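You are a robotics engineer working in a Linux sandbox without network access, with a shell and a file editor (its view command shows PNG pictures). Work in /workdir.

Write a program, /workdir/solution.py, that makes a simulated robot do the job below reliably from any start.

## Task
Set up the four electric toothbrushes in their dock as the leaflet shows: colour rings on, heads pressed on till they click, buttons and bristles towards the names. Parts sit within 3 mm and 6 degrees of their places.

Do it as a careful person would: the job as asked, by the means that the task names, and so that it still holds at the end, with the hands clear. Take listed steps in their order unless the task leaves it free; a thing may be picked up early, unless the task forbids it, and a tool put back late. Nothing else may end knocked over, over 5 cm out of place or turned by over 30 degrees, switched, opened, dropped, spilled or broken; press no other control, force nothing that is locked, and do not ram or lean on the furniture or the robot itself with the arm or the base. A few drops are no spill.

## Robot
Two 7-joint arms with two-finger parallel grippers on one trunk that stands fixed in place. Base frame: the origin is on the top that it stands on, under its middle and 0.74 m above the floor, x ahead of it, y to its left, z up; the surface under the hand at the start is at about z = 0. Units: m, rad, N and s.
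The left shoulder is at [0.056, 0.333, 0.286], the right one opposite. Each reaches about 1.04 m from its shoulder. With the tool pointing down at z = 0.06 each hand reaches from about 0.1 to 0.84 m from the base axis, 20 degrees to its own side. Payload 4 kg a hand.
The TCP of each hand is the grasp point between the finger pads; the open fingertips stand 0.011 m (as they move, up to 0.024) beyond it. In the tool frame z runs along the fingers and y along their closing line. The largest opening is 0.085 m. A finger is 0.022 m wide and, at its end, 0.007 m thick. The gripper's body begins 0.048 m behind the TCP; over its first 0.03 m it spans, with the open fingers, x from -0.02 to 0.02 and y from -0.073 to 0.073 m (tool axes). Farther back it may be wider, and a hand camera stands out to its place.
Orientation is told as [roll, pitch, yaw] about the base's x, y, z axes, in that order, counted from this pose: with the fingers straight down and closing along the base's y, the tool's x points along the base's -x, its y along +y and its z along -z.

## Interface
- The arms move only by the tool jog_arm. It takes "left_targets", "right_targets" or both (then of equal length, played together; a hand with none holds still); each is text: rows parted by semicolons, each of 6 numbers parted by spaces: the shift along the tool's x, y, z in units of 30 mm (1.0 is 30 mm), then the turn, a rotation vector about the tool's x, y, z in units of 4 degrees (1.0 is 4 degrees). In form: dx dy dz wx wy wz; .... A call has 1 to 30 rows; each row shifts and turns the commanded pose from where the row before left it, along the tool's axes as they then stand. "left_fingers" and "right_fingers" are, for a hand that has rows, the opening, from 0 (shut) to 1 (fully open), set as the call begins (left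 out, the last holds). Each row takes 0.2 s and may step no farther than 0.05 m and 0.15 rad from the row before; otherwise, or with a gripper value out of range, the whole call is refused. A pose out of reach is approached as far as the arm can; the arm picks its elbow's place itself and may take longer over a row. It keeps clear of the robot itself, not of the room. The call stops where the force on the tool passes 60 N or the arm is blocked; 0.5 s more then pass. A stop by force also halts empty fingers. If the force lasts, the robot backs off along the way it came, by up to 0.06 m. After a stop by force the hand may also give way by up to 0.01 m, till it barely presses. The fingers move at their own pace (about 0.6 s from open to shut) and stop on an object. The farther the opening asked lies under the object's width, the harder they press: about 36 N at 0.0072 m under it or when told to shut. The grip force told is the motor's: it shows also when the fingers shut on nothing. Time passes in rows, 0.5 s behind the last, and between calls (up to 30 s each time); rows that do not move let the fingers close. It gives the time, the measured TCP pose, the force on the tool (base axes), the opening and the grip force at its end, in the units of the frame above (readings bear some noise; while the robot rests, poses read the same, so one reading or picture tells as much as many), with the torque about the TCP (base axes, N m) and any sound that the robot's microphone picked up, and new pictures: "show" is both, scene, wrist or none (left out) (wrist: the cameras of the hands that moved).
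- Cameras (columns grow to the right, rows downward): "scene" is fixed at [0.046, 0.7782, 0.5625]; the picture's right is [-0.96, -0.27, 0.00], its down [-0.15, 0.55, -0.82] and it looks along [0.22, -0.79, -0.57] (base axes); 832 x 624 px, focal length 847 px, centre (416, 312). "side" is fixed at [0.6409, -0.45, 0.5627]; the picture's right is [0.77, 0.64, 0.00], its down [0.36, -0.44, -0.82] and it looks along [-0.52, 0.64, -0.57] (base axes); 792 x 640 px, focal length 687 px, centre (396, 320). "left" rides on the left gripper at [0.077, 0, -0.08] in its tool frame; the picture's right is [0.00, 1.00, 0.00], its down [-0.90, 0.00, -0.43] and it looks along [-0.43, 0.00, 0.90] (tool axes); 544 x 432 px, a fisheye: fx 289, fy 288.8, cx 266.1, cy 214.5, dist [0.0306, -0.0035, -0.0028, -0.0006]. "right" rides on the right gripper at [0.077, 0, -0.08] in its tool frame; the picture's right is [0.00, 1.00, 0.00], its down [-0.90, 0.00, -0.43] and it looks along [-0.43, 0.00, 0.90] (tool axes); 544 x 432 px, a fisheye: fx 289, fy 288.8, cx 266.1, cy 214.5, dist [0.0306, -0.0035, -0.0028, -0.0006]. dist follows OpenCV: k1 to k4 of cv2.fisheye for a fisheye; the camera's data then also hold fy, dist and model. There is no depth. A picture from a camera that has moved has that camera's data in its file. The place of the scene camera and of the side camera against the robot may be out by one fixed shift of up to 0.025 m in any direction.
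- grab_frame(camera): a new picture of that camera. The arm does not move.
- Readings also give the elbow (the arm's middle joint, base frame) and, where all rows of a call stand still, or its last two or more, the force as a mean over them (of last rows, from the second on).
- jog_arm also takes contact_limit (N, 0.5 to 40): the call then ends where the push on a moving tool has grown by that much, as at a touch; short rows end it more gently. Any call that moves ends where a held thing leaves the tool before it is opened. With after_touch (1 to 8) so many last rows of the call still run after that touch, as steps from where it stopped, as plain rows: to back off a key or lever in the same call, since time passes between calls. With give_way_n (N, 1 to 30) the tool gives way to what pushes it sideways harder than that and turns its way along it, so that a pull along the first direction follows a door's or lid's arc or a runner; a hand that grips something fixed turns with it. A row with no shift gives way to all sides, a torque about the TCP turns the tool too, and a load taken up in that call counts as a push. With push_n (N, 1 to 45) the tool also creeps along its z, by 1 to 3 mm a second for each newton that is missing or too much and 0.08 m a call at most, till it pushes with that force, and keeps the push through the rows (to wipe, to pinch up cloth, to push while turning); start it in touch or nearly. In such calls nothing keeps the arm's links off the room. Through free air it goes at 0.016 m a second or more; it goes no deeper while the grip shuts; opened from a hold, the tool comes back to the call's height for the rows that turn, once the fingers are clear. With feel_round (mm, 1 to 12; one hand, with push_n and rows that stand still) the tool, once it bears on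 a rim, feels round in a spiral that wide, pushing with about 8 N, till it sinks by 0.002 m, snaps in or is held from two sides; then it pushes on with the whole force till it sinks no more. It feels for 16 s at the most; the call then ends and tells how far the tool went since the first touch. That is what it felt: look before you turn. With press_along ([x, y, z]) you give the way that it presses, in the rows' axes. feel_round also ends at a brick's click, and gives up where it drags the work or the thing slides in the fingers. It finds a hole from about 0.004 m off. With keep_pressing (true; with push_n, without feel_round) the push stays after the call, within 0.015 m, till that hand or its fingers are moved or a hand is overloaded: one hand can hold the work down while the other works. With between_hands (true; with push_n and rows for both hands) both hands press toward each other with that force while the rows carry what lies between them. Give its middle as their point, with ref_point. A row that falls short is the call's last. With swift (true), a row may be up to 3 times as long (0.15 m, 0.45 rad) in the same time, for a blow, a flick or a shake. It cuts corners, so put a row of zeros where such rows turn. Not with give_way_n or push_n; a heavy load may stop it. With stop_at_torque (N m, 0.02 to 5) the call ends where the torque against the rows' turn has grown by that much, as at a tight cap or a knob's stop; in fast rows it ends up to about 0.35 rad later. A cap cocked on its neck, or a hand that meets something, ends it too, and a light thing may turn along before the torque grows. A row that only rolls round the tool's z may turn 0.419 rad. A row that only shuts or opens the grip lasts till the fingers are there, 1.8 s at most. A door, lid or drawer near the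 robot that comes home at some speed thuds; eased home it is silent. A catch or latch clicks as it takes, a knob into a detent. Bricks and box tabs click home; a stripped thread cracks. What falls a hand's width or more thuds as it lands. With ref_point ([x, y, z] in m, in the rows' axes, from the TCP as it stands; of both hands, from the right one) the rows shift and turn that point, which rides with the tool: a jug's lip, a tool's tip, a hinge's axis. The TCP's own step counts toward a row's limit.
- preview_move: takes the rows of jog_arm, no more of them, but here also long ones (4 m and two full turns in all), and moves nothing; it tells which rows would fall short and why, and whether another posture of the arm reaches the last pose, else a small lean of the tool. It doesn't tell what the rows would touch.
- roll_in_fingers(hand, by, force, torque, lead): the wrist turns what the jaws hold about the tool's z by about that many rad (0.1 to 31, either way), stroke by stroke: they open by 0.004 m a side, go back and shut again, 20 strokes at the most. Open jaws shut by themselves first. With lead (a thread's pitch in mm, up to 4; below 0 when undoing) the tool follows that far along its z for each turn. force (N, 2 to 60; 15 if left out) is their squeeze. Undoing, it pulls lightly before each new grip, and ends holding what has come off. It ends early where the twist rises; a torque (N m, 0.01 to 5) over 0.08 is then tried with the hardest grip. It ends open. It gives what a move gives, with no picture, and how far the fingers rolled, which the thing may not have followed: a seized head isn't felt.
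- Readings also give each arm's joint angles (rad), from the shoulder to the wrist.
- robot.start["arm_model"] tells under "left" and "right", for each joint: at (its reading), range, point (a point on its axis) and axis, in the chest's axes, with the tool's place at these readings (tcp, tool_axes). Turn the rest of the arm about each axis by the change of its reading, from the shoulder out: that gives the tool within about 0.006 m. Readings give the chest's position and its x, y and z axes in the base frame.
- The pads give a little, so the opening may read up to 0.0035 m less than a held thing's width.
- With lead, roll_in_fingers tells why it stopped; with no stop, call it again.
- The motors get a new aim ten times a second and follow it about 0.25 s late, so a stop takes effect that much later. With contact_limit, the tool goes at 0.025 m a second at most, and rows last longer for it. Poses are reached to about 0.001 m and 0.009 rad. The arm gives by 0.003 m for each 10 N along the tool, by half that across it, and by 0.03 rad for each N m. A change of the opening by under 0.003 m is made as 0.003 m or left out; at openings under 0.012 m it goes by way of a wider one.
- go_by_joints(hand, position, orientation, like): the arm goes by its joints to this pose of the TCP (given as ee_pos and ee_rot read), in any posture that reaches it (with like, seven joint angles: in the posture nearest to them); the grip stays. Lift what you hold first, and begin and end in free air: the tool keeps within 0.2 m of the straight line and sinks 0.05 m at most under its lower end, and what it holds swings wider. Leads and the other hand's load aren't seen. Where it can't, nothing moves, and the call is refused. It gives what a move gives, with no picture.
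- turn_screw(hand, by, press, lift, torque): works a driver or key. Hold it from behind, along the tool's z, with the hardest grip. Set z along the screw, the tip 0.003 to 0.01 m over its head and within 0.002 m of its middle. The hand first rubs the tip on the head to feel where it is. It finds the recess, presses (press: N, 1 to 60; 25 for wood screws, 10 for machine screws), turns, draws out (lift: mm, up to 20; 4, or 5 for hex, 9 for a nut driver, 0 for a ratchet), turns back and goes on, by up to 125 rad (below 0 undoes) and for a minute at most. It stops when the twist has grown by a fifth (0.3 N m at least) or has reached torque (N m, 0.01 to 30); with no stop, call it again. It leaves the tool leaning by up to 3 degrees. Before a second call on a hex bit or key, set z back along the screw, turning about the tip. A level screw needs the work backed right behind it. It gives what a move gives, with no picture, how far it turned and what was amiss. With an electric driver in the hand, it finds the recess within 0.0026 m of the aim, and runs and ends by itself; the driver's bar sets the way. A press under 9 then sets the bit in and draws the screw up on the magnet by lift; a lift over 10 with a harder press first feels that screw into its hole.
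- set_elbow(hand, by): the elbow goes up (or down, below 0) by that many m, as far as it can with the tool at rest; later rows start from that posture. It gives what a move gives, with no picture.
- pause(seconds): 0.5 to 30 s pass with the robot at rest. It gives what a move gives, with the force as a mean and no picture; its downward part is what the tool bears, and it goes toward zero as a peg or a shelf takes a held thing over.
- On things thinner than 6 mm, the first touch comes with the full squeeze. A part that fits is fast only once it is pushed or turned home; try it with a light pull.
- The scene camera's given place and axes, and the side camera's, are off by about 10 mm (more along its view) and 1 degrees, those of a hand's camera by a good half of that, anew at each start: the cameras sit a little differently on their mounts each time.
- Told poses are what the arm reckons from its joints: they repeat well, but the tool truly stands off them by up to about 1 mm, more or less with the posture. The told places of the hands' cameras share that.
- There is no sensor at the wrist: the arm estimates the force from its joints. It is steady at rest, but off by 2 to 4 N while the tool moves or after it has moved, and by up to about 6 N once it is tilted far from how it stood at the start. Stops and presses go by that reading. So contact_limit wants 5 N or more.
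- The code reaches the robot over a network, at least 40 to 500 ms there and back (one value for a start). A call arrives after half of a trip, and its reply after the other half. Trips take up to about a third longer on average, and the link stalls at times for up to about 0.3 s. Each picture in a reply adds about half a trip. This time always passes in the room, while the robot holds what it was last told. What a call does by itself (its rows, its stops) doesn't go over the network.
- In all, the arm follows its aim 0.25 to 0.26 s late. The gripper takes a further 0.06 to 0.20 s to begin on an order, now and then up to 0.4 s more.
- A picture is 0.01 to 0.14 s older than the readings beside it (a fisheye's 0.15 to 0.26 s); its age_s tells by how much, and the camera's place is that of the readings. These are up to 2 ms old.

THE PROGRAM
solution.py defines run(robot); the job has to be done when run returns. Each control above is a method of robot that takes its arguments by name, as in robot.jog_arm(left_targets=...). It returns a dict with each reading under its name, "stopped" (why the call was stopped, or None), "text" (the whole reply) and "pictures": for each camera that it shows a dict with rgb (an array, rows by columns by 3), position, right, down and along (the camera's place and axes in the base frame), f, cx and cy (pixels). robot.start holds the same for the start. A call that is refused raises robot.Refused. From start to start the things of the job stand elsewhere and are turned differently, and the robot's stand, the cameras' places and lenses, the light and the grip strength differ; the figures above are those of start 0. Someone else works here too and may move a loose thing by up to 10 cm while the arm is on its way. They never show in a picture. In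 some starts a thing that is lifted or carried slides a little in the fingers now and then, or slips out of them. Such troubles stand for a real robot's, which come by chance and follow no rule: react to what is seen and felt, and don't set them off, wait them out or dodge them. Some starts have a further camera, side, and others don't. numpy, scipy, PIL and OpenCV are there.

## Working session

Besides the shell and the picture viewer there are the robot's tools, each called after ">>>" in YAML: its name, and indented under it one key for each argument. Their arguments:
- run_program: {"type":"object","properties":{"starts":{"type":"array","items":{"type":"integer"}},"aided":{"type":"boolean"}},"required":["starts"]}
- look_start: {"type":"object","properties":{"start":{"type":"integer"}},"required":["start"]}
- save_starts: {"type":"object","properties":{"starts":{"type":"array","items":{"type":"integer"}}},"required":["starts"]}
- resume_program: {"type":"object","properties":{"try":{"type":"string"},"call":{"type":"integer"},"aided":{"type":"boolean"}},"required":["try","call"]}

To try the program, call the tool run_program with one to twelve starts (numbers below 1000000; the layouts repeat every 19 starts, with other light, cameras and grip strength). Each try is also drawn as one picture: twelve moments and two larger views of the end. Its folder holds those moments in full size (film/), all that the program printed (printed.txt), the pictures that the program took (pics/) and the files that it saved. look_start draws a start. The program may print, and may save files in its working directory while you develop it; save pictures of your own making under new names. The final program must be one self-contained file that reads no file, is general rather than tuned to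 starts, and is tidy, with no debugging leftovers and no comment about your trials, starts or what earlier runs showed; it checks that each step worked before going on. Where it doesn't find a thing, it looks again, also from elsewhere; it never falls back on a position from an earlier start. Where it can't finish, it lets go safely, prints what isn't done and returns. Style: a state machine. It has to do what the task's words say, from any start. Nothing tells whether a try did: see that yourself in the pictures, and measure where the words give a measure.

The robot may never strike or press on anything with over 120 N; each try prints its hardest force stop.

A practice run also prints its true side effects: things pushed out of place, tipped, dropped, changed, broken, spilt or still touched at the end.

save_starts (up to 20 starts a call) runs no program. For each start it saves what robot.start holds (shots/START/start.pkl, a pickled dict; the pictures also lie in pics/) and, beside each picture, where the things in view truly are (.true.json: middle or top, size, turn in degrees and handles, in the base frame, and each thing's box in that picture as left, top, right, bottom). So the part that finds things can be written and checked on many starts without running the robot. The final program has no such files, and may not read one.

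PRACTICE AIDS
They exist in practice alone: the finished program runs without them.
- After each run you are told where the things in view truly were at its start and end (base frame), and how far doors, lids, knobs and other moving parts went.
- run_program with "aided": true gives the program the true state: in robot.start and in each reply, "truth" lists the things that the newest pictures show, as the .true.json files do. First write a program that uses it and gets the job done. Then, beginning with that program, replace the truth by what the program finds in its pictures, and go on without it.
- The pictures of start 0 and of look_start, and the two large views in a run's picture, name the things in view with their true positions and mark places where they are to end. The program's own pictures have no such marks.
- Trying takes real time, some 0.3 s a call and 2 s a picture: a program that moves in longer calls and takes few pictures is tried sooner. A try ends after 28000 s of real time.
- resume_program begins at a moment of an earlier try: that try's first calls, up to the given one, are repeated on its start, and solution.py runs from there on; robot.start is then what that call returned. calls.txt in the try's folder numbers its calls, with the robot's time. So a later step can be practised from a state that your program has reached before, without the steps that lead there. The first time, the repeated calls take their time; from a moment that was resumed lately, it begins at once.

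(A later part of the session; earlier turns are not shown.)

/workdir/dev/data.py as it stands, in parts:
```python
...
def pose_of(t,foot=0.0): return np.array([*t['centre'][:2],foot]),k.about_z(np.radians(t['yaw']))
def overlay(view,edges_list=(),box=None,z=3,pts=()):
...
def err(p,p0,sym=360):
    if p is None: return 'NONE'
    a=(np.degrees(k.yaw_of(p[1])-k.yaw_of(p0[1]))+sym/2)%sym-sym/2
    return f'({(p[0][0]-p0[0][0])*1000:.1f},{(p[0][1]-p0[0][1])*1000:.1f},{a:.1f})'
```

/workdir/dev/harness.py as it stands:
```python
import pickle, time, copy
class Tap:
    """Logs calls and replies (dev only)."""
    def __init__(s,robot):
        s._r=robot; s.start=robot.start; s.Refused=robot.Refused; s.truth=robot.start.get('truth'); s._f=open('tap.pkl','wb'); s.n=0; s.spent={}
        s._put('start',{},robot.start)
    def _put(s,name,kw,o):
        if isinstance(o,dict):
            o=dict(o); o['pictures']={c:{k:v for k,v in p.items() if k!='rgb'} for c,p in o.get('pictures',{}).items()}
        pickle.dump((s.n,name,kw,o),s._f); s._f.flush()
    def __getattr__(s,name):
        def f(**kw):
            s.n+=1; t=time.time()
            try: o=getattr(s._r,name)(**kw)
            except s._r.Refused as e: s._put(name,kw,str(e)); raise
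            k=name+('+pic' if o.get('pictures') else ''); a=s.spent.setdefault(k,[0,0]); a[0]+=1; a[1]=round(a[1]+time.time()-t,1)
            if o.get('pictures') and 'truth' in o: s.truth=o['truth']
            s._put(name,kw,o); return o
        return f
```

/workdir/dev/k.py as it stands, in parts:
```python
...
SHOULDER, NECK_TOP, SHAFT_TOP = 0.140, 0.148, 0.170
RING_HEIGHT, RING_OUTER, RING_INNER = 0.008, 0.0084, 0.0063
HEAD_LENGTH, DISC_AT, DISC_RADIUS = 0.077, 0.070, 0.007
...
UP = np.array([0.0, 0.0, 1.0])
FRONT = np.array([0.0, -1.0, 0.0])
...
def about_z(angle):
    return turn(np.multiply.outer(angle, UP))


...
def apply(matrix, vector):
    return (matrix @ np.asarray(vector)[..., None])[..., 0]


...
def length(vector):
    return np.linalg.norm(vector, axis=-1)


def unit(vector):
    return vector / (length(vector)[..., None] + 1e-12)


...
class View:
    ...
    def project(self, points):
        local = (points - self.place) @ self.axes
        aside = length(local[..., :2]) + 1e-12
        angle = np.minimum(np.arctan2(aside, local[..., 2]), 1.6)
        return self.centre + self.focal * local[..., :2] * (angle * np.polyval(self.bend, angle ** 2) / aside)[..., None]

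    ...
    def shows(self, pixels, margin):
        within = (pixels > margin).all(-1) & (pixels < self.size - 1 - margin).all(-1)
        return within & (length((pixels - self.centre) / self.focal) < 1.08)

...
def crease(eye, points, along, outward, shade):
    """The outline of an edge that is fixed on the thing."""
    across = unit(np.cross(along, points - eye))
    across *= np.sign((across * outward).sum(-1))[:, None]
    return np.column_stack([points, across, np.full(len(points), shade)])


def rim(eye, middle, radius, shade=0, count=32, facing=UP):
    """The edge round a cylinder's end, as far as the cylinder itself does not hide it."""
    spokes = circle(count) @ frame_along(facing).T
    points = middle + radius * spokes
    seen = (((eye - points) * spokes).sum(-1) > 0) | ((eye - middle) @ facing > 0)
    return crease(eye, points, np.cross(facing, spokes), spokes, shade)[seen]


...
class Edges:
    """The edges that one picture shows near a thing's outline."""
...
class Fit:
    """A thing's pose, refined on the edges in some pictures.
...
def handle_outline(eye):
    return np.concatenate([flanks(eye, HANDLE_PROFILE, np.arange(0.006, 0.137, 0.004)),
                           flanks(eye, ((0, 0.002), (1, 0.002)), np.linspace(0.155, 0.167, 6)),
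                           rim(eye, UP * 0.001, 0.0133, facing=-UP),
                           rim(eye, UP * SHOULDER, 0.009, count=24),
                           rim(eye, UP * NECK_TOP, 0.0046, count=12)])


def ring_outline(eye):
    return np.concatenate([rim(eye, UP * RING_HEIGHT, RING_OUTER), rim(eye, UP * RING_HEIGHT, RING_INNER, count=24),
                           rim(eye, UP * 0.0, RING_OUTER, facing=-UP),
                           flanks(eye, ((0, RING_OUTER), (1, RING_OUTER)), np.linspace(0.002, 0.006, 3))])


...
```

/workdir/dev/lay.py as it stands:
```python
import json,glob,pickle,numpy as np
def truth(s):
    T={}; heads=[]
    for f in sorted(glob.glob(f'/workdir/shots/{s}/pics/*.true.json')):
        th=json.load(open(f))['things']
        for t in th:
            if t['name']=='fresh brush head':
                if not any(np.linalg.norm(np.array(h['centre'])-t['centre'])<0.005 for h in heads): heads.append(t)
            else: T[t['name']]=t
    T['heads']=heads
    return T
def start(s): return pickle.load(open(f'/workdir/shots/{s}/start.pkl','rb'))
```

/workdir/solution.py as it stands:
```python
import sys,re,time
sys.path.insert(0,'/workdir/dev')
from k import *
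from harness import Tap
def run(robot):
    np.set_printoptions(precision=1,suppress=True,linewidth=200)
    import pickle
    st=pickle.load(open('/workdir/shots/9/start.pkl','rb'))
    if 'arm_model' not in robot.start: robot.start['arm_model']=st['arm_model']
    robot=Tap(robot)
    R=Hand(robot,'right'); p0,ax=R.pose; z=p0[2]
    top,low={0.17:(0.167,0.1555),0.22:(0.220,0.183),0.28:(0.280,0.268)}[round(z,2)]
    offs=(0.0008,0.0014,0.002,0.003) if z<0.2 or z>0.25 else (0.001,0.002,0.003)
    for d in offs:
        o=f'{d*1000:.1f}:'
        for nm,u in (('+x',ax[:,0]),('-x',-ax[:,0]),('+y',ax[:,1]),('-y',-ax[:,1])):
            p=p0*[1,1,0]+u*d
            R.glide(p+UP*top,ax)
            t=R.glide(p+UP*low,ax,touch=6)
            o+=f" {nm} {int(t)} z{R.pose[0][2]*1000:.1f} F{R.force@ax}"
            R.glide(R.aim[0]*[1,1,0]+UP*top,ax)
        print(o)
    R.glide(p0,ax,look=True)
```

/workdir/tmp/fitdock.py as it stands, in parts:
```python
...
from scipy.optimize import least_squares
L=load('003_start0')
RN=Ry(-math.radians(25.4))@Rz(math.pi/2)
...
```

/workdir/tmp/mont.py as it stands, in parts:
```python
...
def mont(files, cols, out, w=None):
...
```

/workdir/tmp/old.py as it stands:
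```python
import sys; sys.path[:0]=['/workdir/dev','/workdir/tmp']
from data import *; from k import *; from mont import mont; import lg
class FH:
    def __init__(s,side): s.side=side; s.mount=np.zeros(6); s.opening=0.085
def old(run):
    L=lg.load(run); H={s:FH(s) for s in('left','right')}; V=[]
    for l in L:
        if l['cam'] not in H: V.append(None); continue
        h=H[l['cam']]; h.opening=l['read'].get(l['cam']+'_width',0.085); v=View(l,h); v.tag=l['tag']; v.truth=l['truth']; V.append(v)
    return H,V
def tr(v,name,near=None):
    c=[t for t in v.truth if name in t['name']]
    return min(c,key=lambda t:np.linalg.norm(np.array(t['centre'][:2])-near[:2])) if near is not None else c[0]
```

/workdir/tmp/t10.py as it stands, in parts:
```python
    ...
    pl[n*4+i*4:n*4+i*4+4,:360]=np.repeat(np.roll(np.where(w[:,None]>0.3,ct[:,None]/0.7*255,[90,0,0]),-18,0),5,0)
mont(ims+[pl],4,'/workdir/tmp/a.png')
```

```bash
cd /workdir && cat runs/008_start20/solution.py; cat tmp/t9.py; grep -n "push_n\|press" runs/005_start9/solution.py | cut -c1-220; python3 - <<'E'
import sys; sys.path[:0]=['/workdir/dev']
import lay,numpy as np
for s in range(19):
    T=lay.truth(s); print(s,len(T),len(T['heads']),end='; ')
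st=lay.start(0); print(st['arm_model']['left']['range'])
E
```

```text
import sys,re,time
sys.path.insert(0,'/workdir/dev')
from k import *
from harness import Tap
def run(robot):
    t0=time.time()
    robot=Tap(robot); np.set_printoptions(precision=3,suppress=True,linewidth=200)
    L,R=Hand(robot,'left'),Hand(robot,'right')
    def space(other):
        sp=Space()
        for l in other.chain.links(other.joints): sp.add_capsule(*l)
        sp.add_capsule([0,0,0.09],[-0.17,0,0.8],0.018); sp.add_box([0.6,0,0],np.eye(3),[0.45,1,0.27]); sp.add_box([0.9,0,0],np.eye(3),[0.33,1,0.55])
        return sp
    S=hand_spheres(0.085)
    def posture(h,az,spin,out=0.2,lean=-0.3):
        az=az or 0.3; lean=-0.3 if az==0.3 else -0.15
        inward=-1 if h.side=='left' else 1
        return np.array([az*inward,lean,0,1.62,0,math.pi-lean-1.62-out,spin*inward])*h.chain.signs
    for h in (L,R):
        if h.pose[0][2]<0.30: h.glide(h.pose[0]+UP*(0.30-h.pose[0][2]),h.pose[1])
    order=sorted((L,R),key=lambda h:-h.pose[0][1]*(1 if h is L else -1))
    for h in order:
        o=L if h is R else R
        first=min((2.0,-2.0),key=lambda s:abs(posture(h,0,s)[6]-h.joints[6])); h.first=first
        h.travel(posture(h,0,first),space(o),S)
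    for h in order:
        o=L if h is R else R
        for az,sp in ((0,h.first),(0,0),(0,-h.first),(1.0,-h.first),(1.0,0),(1.0,h.first)):
            q=posture(h,az,sp,lean=-0.25 if az==0 else -0.1)
            if np.abs(q-h.joints)[:6].max()<0.3:
                p,ax,_,_=h.chain.forward(q); h.glide(p,ax,look=True)
            else: h.travel(q,space(o),S); h.look()
        if h is order[0]: h.travel(posture(h,0,h.first),space(o),S)
    print(round(t0%10000),round(time.time()-t0),robot.spent,robot.n)
from old import *
import time,k
om=k.match
def m(z,s):
    r=om(z,s); sc.append(round(r[0],2)); return r
k.match=m
for run in SURVEYS:
    H,V=views(run); T=shot_truth(layout(run)); t=time.time(); sc=[]
    for v in V: v.screen(robot_space(v))
    d=find_dock(V,None,True); l=find_leaflet(V,None); h=find_holder(V,None)
    L=pose_of(T['leaflet']); L=(L[0]+L[1]@FRONT*0.0965,L[1]); hp=pose_of(T['heads'][0]); hp=(np.mean([pose_of(x)[0] for x in T['heads']],0)-hp[1]@FRONT*0.002,hp[1])
    print(layout(run),err(d,pose_of(T['toothbrush dock'])),err(l,L),err(h,hp,180),sc,f'{time.time()-t:.1f}s',np.std([np.median(v.tones[::8,::8,:2][v.likeness(v.on_level(v.lattice,0),'table').reshape(108,136)[::2,::2]>0.5],0) for v in V],0).round(3))
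39:    extra(b.move(h,b.cmd[h][0],tool(y1),push_n=10)); 
41:        extra(b.upd(robot.jog_arm(right_targets='; '.join(['0 0 0 0 0 0']*8),push_n=f)))
42:    T=snap('pressed'); print(S,tr('fresh',T),tr('white',T)); b.cmd[h]=b.pose(h)
0 12 4; 1 13 4; 2 12 4; 3 13 4; 4 13 4; 5 13 4; 6 12 4; 7 13 4; 8 12 4; 9 13 4; 10 13 4; 11 13 4; 12 12 4; 13 13 4; 14 12 4; 15 13 4; 16 13 4; 17 12 4; 18 12 4; [[-3.05433, 3.05433], [-2.19911, 2.19911], [-3.05433, 3.05433], [0.03491, 2.53073], [-3.05433, 3.05433], [-2.04204, 2.04204], [-3.05433, 3.05433]]
```

```bash
cd /workdir/tmp && cat mont.py && cat > t12.py <<'E'
from old import *
ims=[]
for run in ('005_start9','003_start0'):
    try: H,V=old(run)
    except Exception as e: print(run,e); continue
    for v in V:
        if v is None: continue
        for t in v.truth or []:
            if 'handle' not in t['name']: continue
            P=pose_of(t,t['foot_top_z'][0]); e=(v.place-P[0])@P[1]
            a=np.degrees(math.atan2(e[0],-e[1])); d=length(e-UP*0.07)
            px=v.project(P[0]+np.outer([0.0,0.17],UP))
            if abs(a)<65 and d<0.36 and v.shows(px,5).all():
                lo=np.maximum(px.min(0)-25,0).astype(int); hi=np.minimum(px.max(0)+25,v.size).astype(int)
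                im=overlay(v,(),(*lo,*hi),3); cv2.putText(im,f'{a:.0f} d{d:.2f} r{length(e[:2]):.2f}',(2,14),0,0.5,(0,255,255),1); ims.append(im)
print(len(ims))
mont(ims[:14],7,'/workdir/tmp/a.png')
E
python3 t12.py
```

```text
import cv2, numpy as np, sys
def mont(files, cols, out, w=None):
    ims=[cv2.imread(f) if isinstance(f,str) else f for f in files]
    if w: ims=[cv2.resize(i,(w,int(i.shape[0]*w/i.shape[1])),interpolation=cv2.INTER_AREA if w<i.shape[1] else cv2.INTER_CUBIC) for i in ims]
    H=max(i.shape[0] for i in ims); W=max(i.shape[1] for i in ims)
    rows=(len(ims)+cols-1)//cols
    M=np.zeros((rows*H,cols*W,3),np.uint8)
    for k,i in enumerate(ims):
        M[(k//cols)*H:(k//cols)*H+i.shape[0],(k%cols)*W:(k%cols)*W+i.shape[1]]=i
    cv2.imwrite(out,M)
if __name__=='__main__':
    mont(sys.argv[4:],int(sys.argv[2]),sys.argv[1],int(sys.argv[3]) or None)
11
```

View /workdir/tmp/a.png

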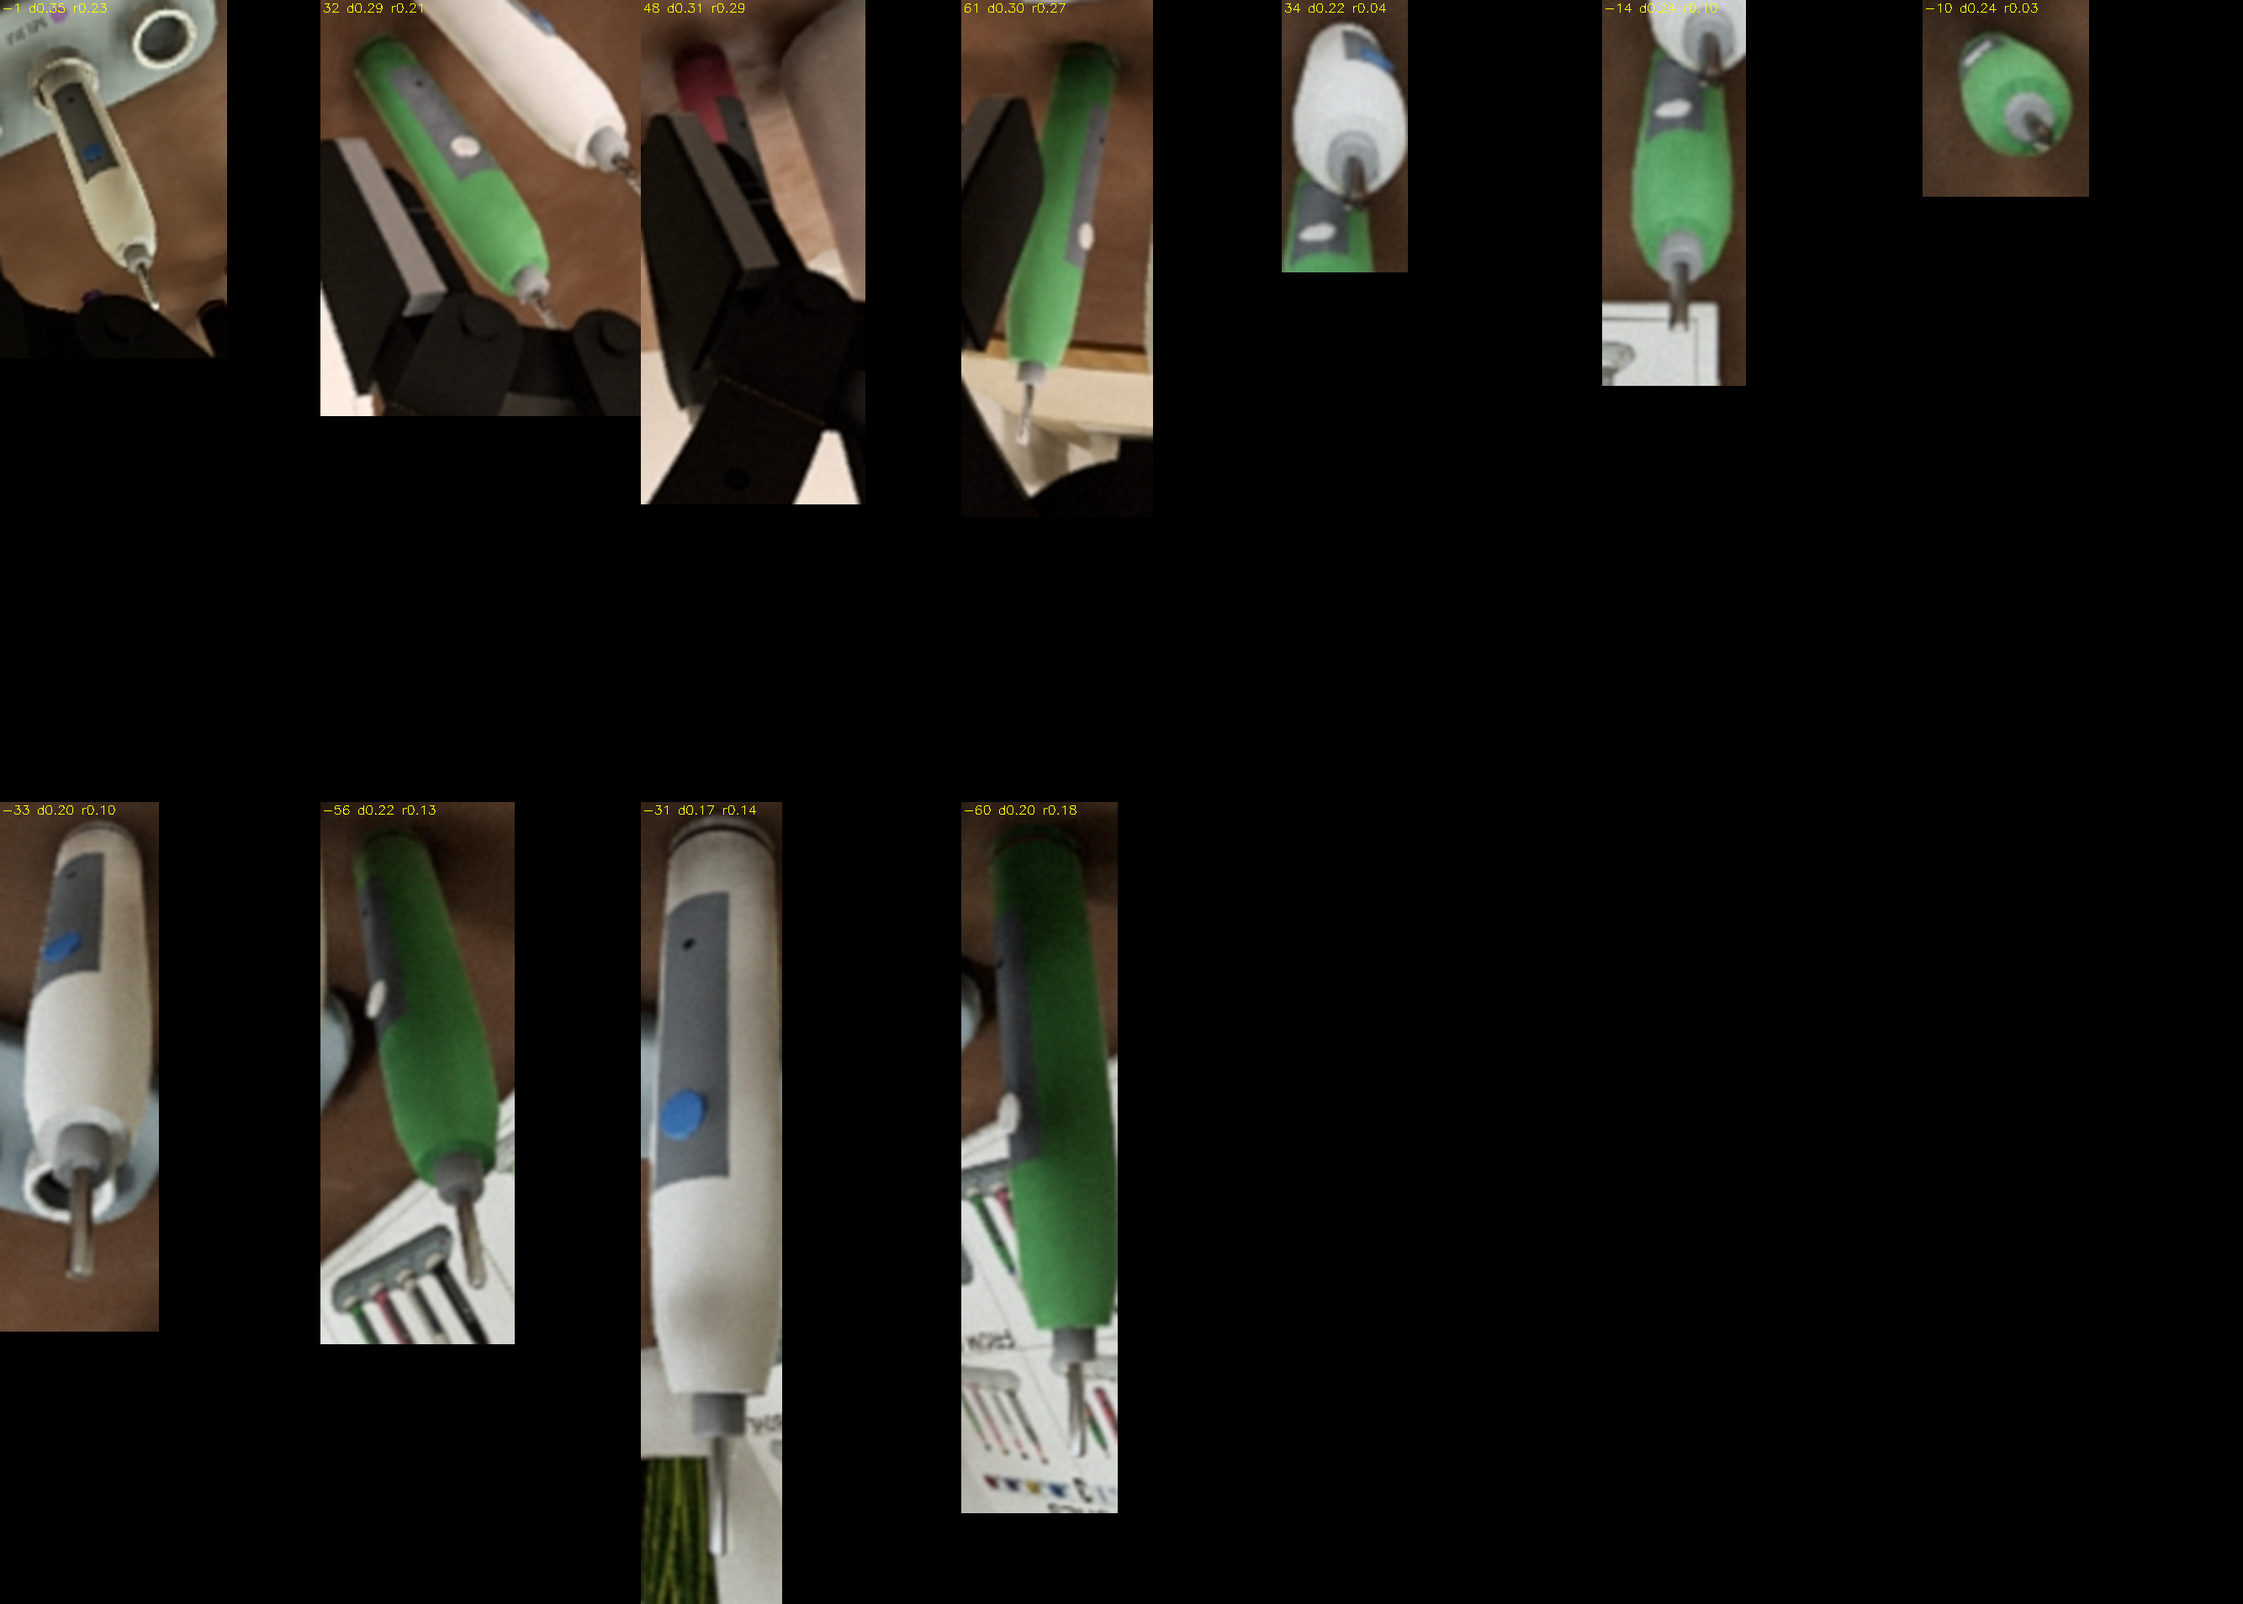

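```bash
cd /workdir && python3 - <<'E'
s=open('src/e_fit.py').read()
s=s.replace('''def ring_outline(eye):''','''def panel_outline(eye):
    """The edges of the grey panel and the button on a handle's front."""
    spokes = apply(about_z(np.linspace(-PANEL_ANGLE, PANEL_ANGLE, 8)), FRONT)
    around = np.cross(UP, spokes)
    heights = np.linspace(PANEL_FOOT + 0.004, PANEL_TOP - 0.004, 14)
    edges = [crease(eye, 0.0136 * spokes[i] + np.outer(heights, UP), UP, around[i], 0) for i in (0, -1)]
    edges += [crease(eye, 0.0136 * spokes[1:-1] + UP * z, around[1:-1], UP, 0) for z in (PANEL_FOOT, PANEL_TOP)]
    table = np.concatenate(edges + [rim(eye, BUTTON, BUTTON_RADIUS, count=10, facing=FRONT)])
    return table[unit(table[:, :2]) @ unit(eye[:2]) > 0.4 + 0.0136 / length(eye[:2])]


def ring_outline(eye):''')
open('src/e_fit.py','w').write(s)
s=open('src/a_head.py').read()
s=s.replace('''RING_HEIGHT, RING''','''PANEL_FOOT, PANEL_TOP, PANEL_ANGLE = 0.030, 0.100, 0.68
BUTTON, BUTTON_RADIUS = np.array([0.0, -0.0145, 0.088]), 0.0042
RING_HEIGHT, RING''')
open('src/a_head.py','w').write(s)
E
cat src/*.py > dev/k.py; cd tmp; cat > t12.py <<'E'
from old import *
ims=[]
both=lambda e: np.concatenate([handle_outline(e),panel_outline(e)])
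for run in ('005_start9','003_start0'):
    H,V=old(run)
    for v in V:
        if v is None: continue
        for t in v.truth or []:
            if 'handle' not in t['name']: continue
            P=pose_of(t,t['foot_top_z'][0]); e=(v.place-P[0])@P[1]
            a=np.degrees(math.atan2(e[0],-e[1])); d=length(e-UP*0.07)
            px=v.project(P[0]+np.outer([0.02,0.11],UP))
            if abs(a)<65 and d<0.36 and v.shows(px,5).all() and length(e[:2])>0.06:
                f=Fit(handle_outline,P,[v],(0.01,0.01,0.003,0.02,0.02,0.001),12)
                f=Fit(both,f.pose,[v],(0.01,0.01,0.003,0.02,0.02,0.1),3)
                ed=Edges(v,panel_outline,f.pose,2,None)
                print(t['name'][:5],f'{a:.0f} d{d:.2f}',err(f.pose,P),np.degrees(f.doubt[5]).round(1),ed.found.mean().round(2),len(ed.found))
                lo=np.maximum(px.min(0)-25,0).astype(int); hi=np.minimum(px.max(0)+25,v.size).astype(int)
                im=overlay(v,[ed],(*lo,*hi),4); ims.append(im)
mont(ims[:7],7,'/workdir/tmp/a.png')
E
python3 t12.py
```

```text
white -1 d0.35 (1.4,5.2,0.8) 1.7 1.0 50
green 32 d0.29 (-1.4,-3.4,-1.5) 1.3 1.0 36
green 58 d0.22 (-3.1,-4.5,-0.9) 1.1 1.0 25
black 63 d0.34 (2.1,-1.8,-0.4) 1.7 1.0 21
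pink  49 d0.27 (-1.2,5.2,-1.7) 1.2 0.83 29
green 48 d0.29 (1.7,-2.3,-1.6) 1.3 0.87 31
pink  55 d0.28 (1.6,0.8,-0.0) 5.7 nan 0
green 55 d0.27 (1.1,-3.2,-0.3) 1.4 1.0 29
pink  48 d0.31 (0.6,6.3,0.0) 5.7 0.0 3
green 61 d0.30 (2.3,0.8,0.5) 1.6 1.0 25
green -14 d0.24 (-6.6,0.7,5.5) 1.7 0.9 50
white -33 d0.20 (-3.3,6.5,1.7) 0.8 1.0 34
green -56 d0.22 (-2.0,4.0,0.8) 1.1 1.0 25
white -31 d0.17 (-0.0,2.5,1.9) 0.8 0.78 36
green -60 d0.20 (1.9,1.7,2.5) 1.2 0.92 25/workdir/tmp/t12.py:17: RuntimeWarning: Mean of empty slice.
  print(t['name'][:5],f'{a:.0f} d{d:.2f}',err(f.pose,P),np.degrees(f.doubt[5]).round(1),ed.found.mean().round(2),len(ed.found))
numpy/_core/_methods.py:144: RuntimeWarning: invalid value encountered in scalar divide
  ret = ret.dtype.type(ret / rcount)
```

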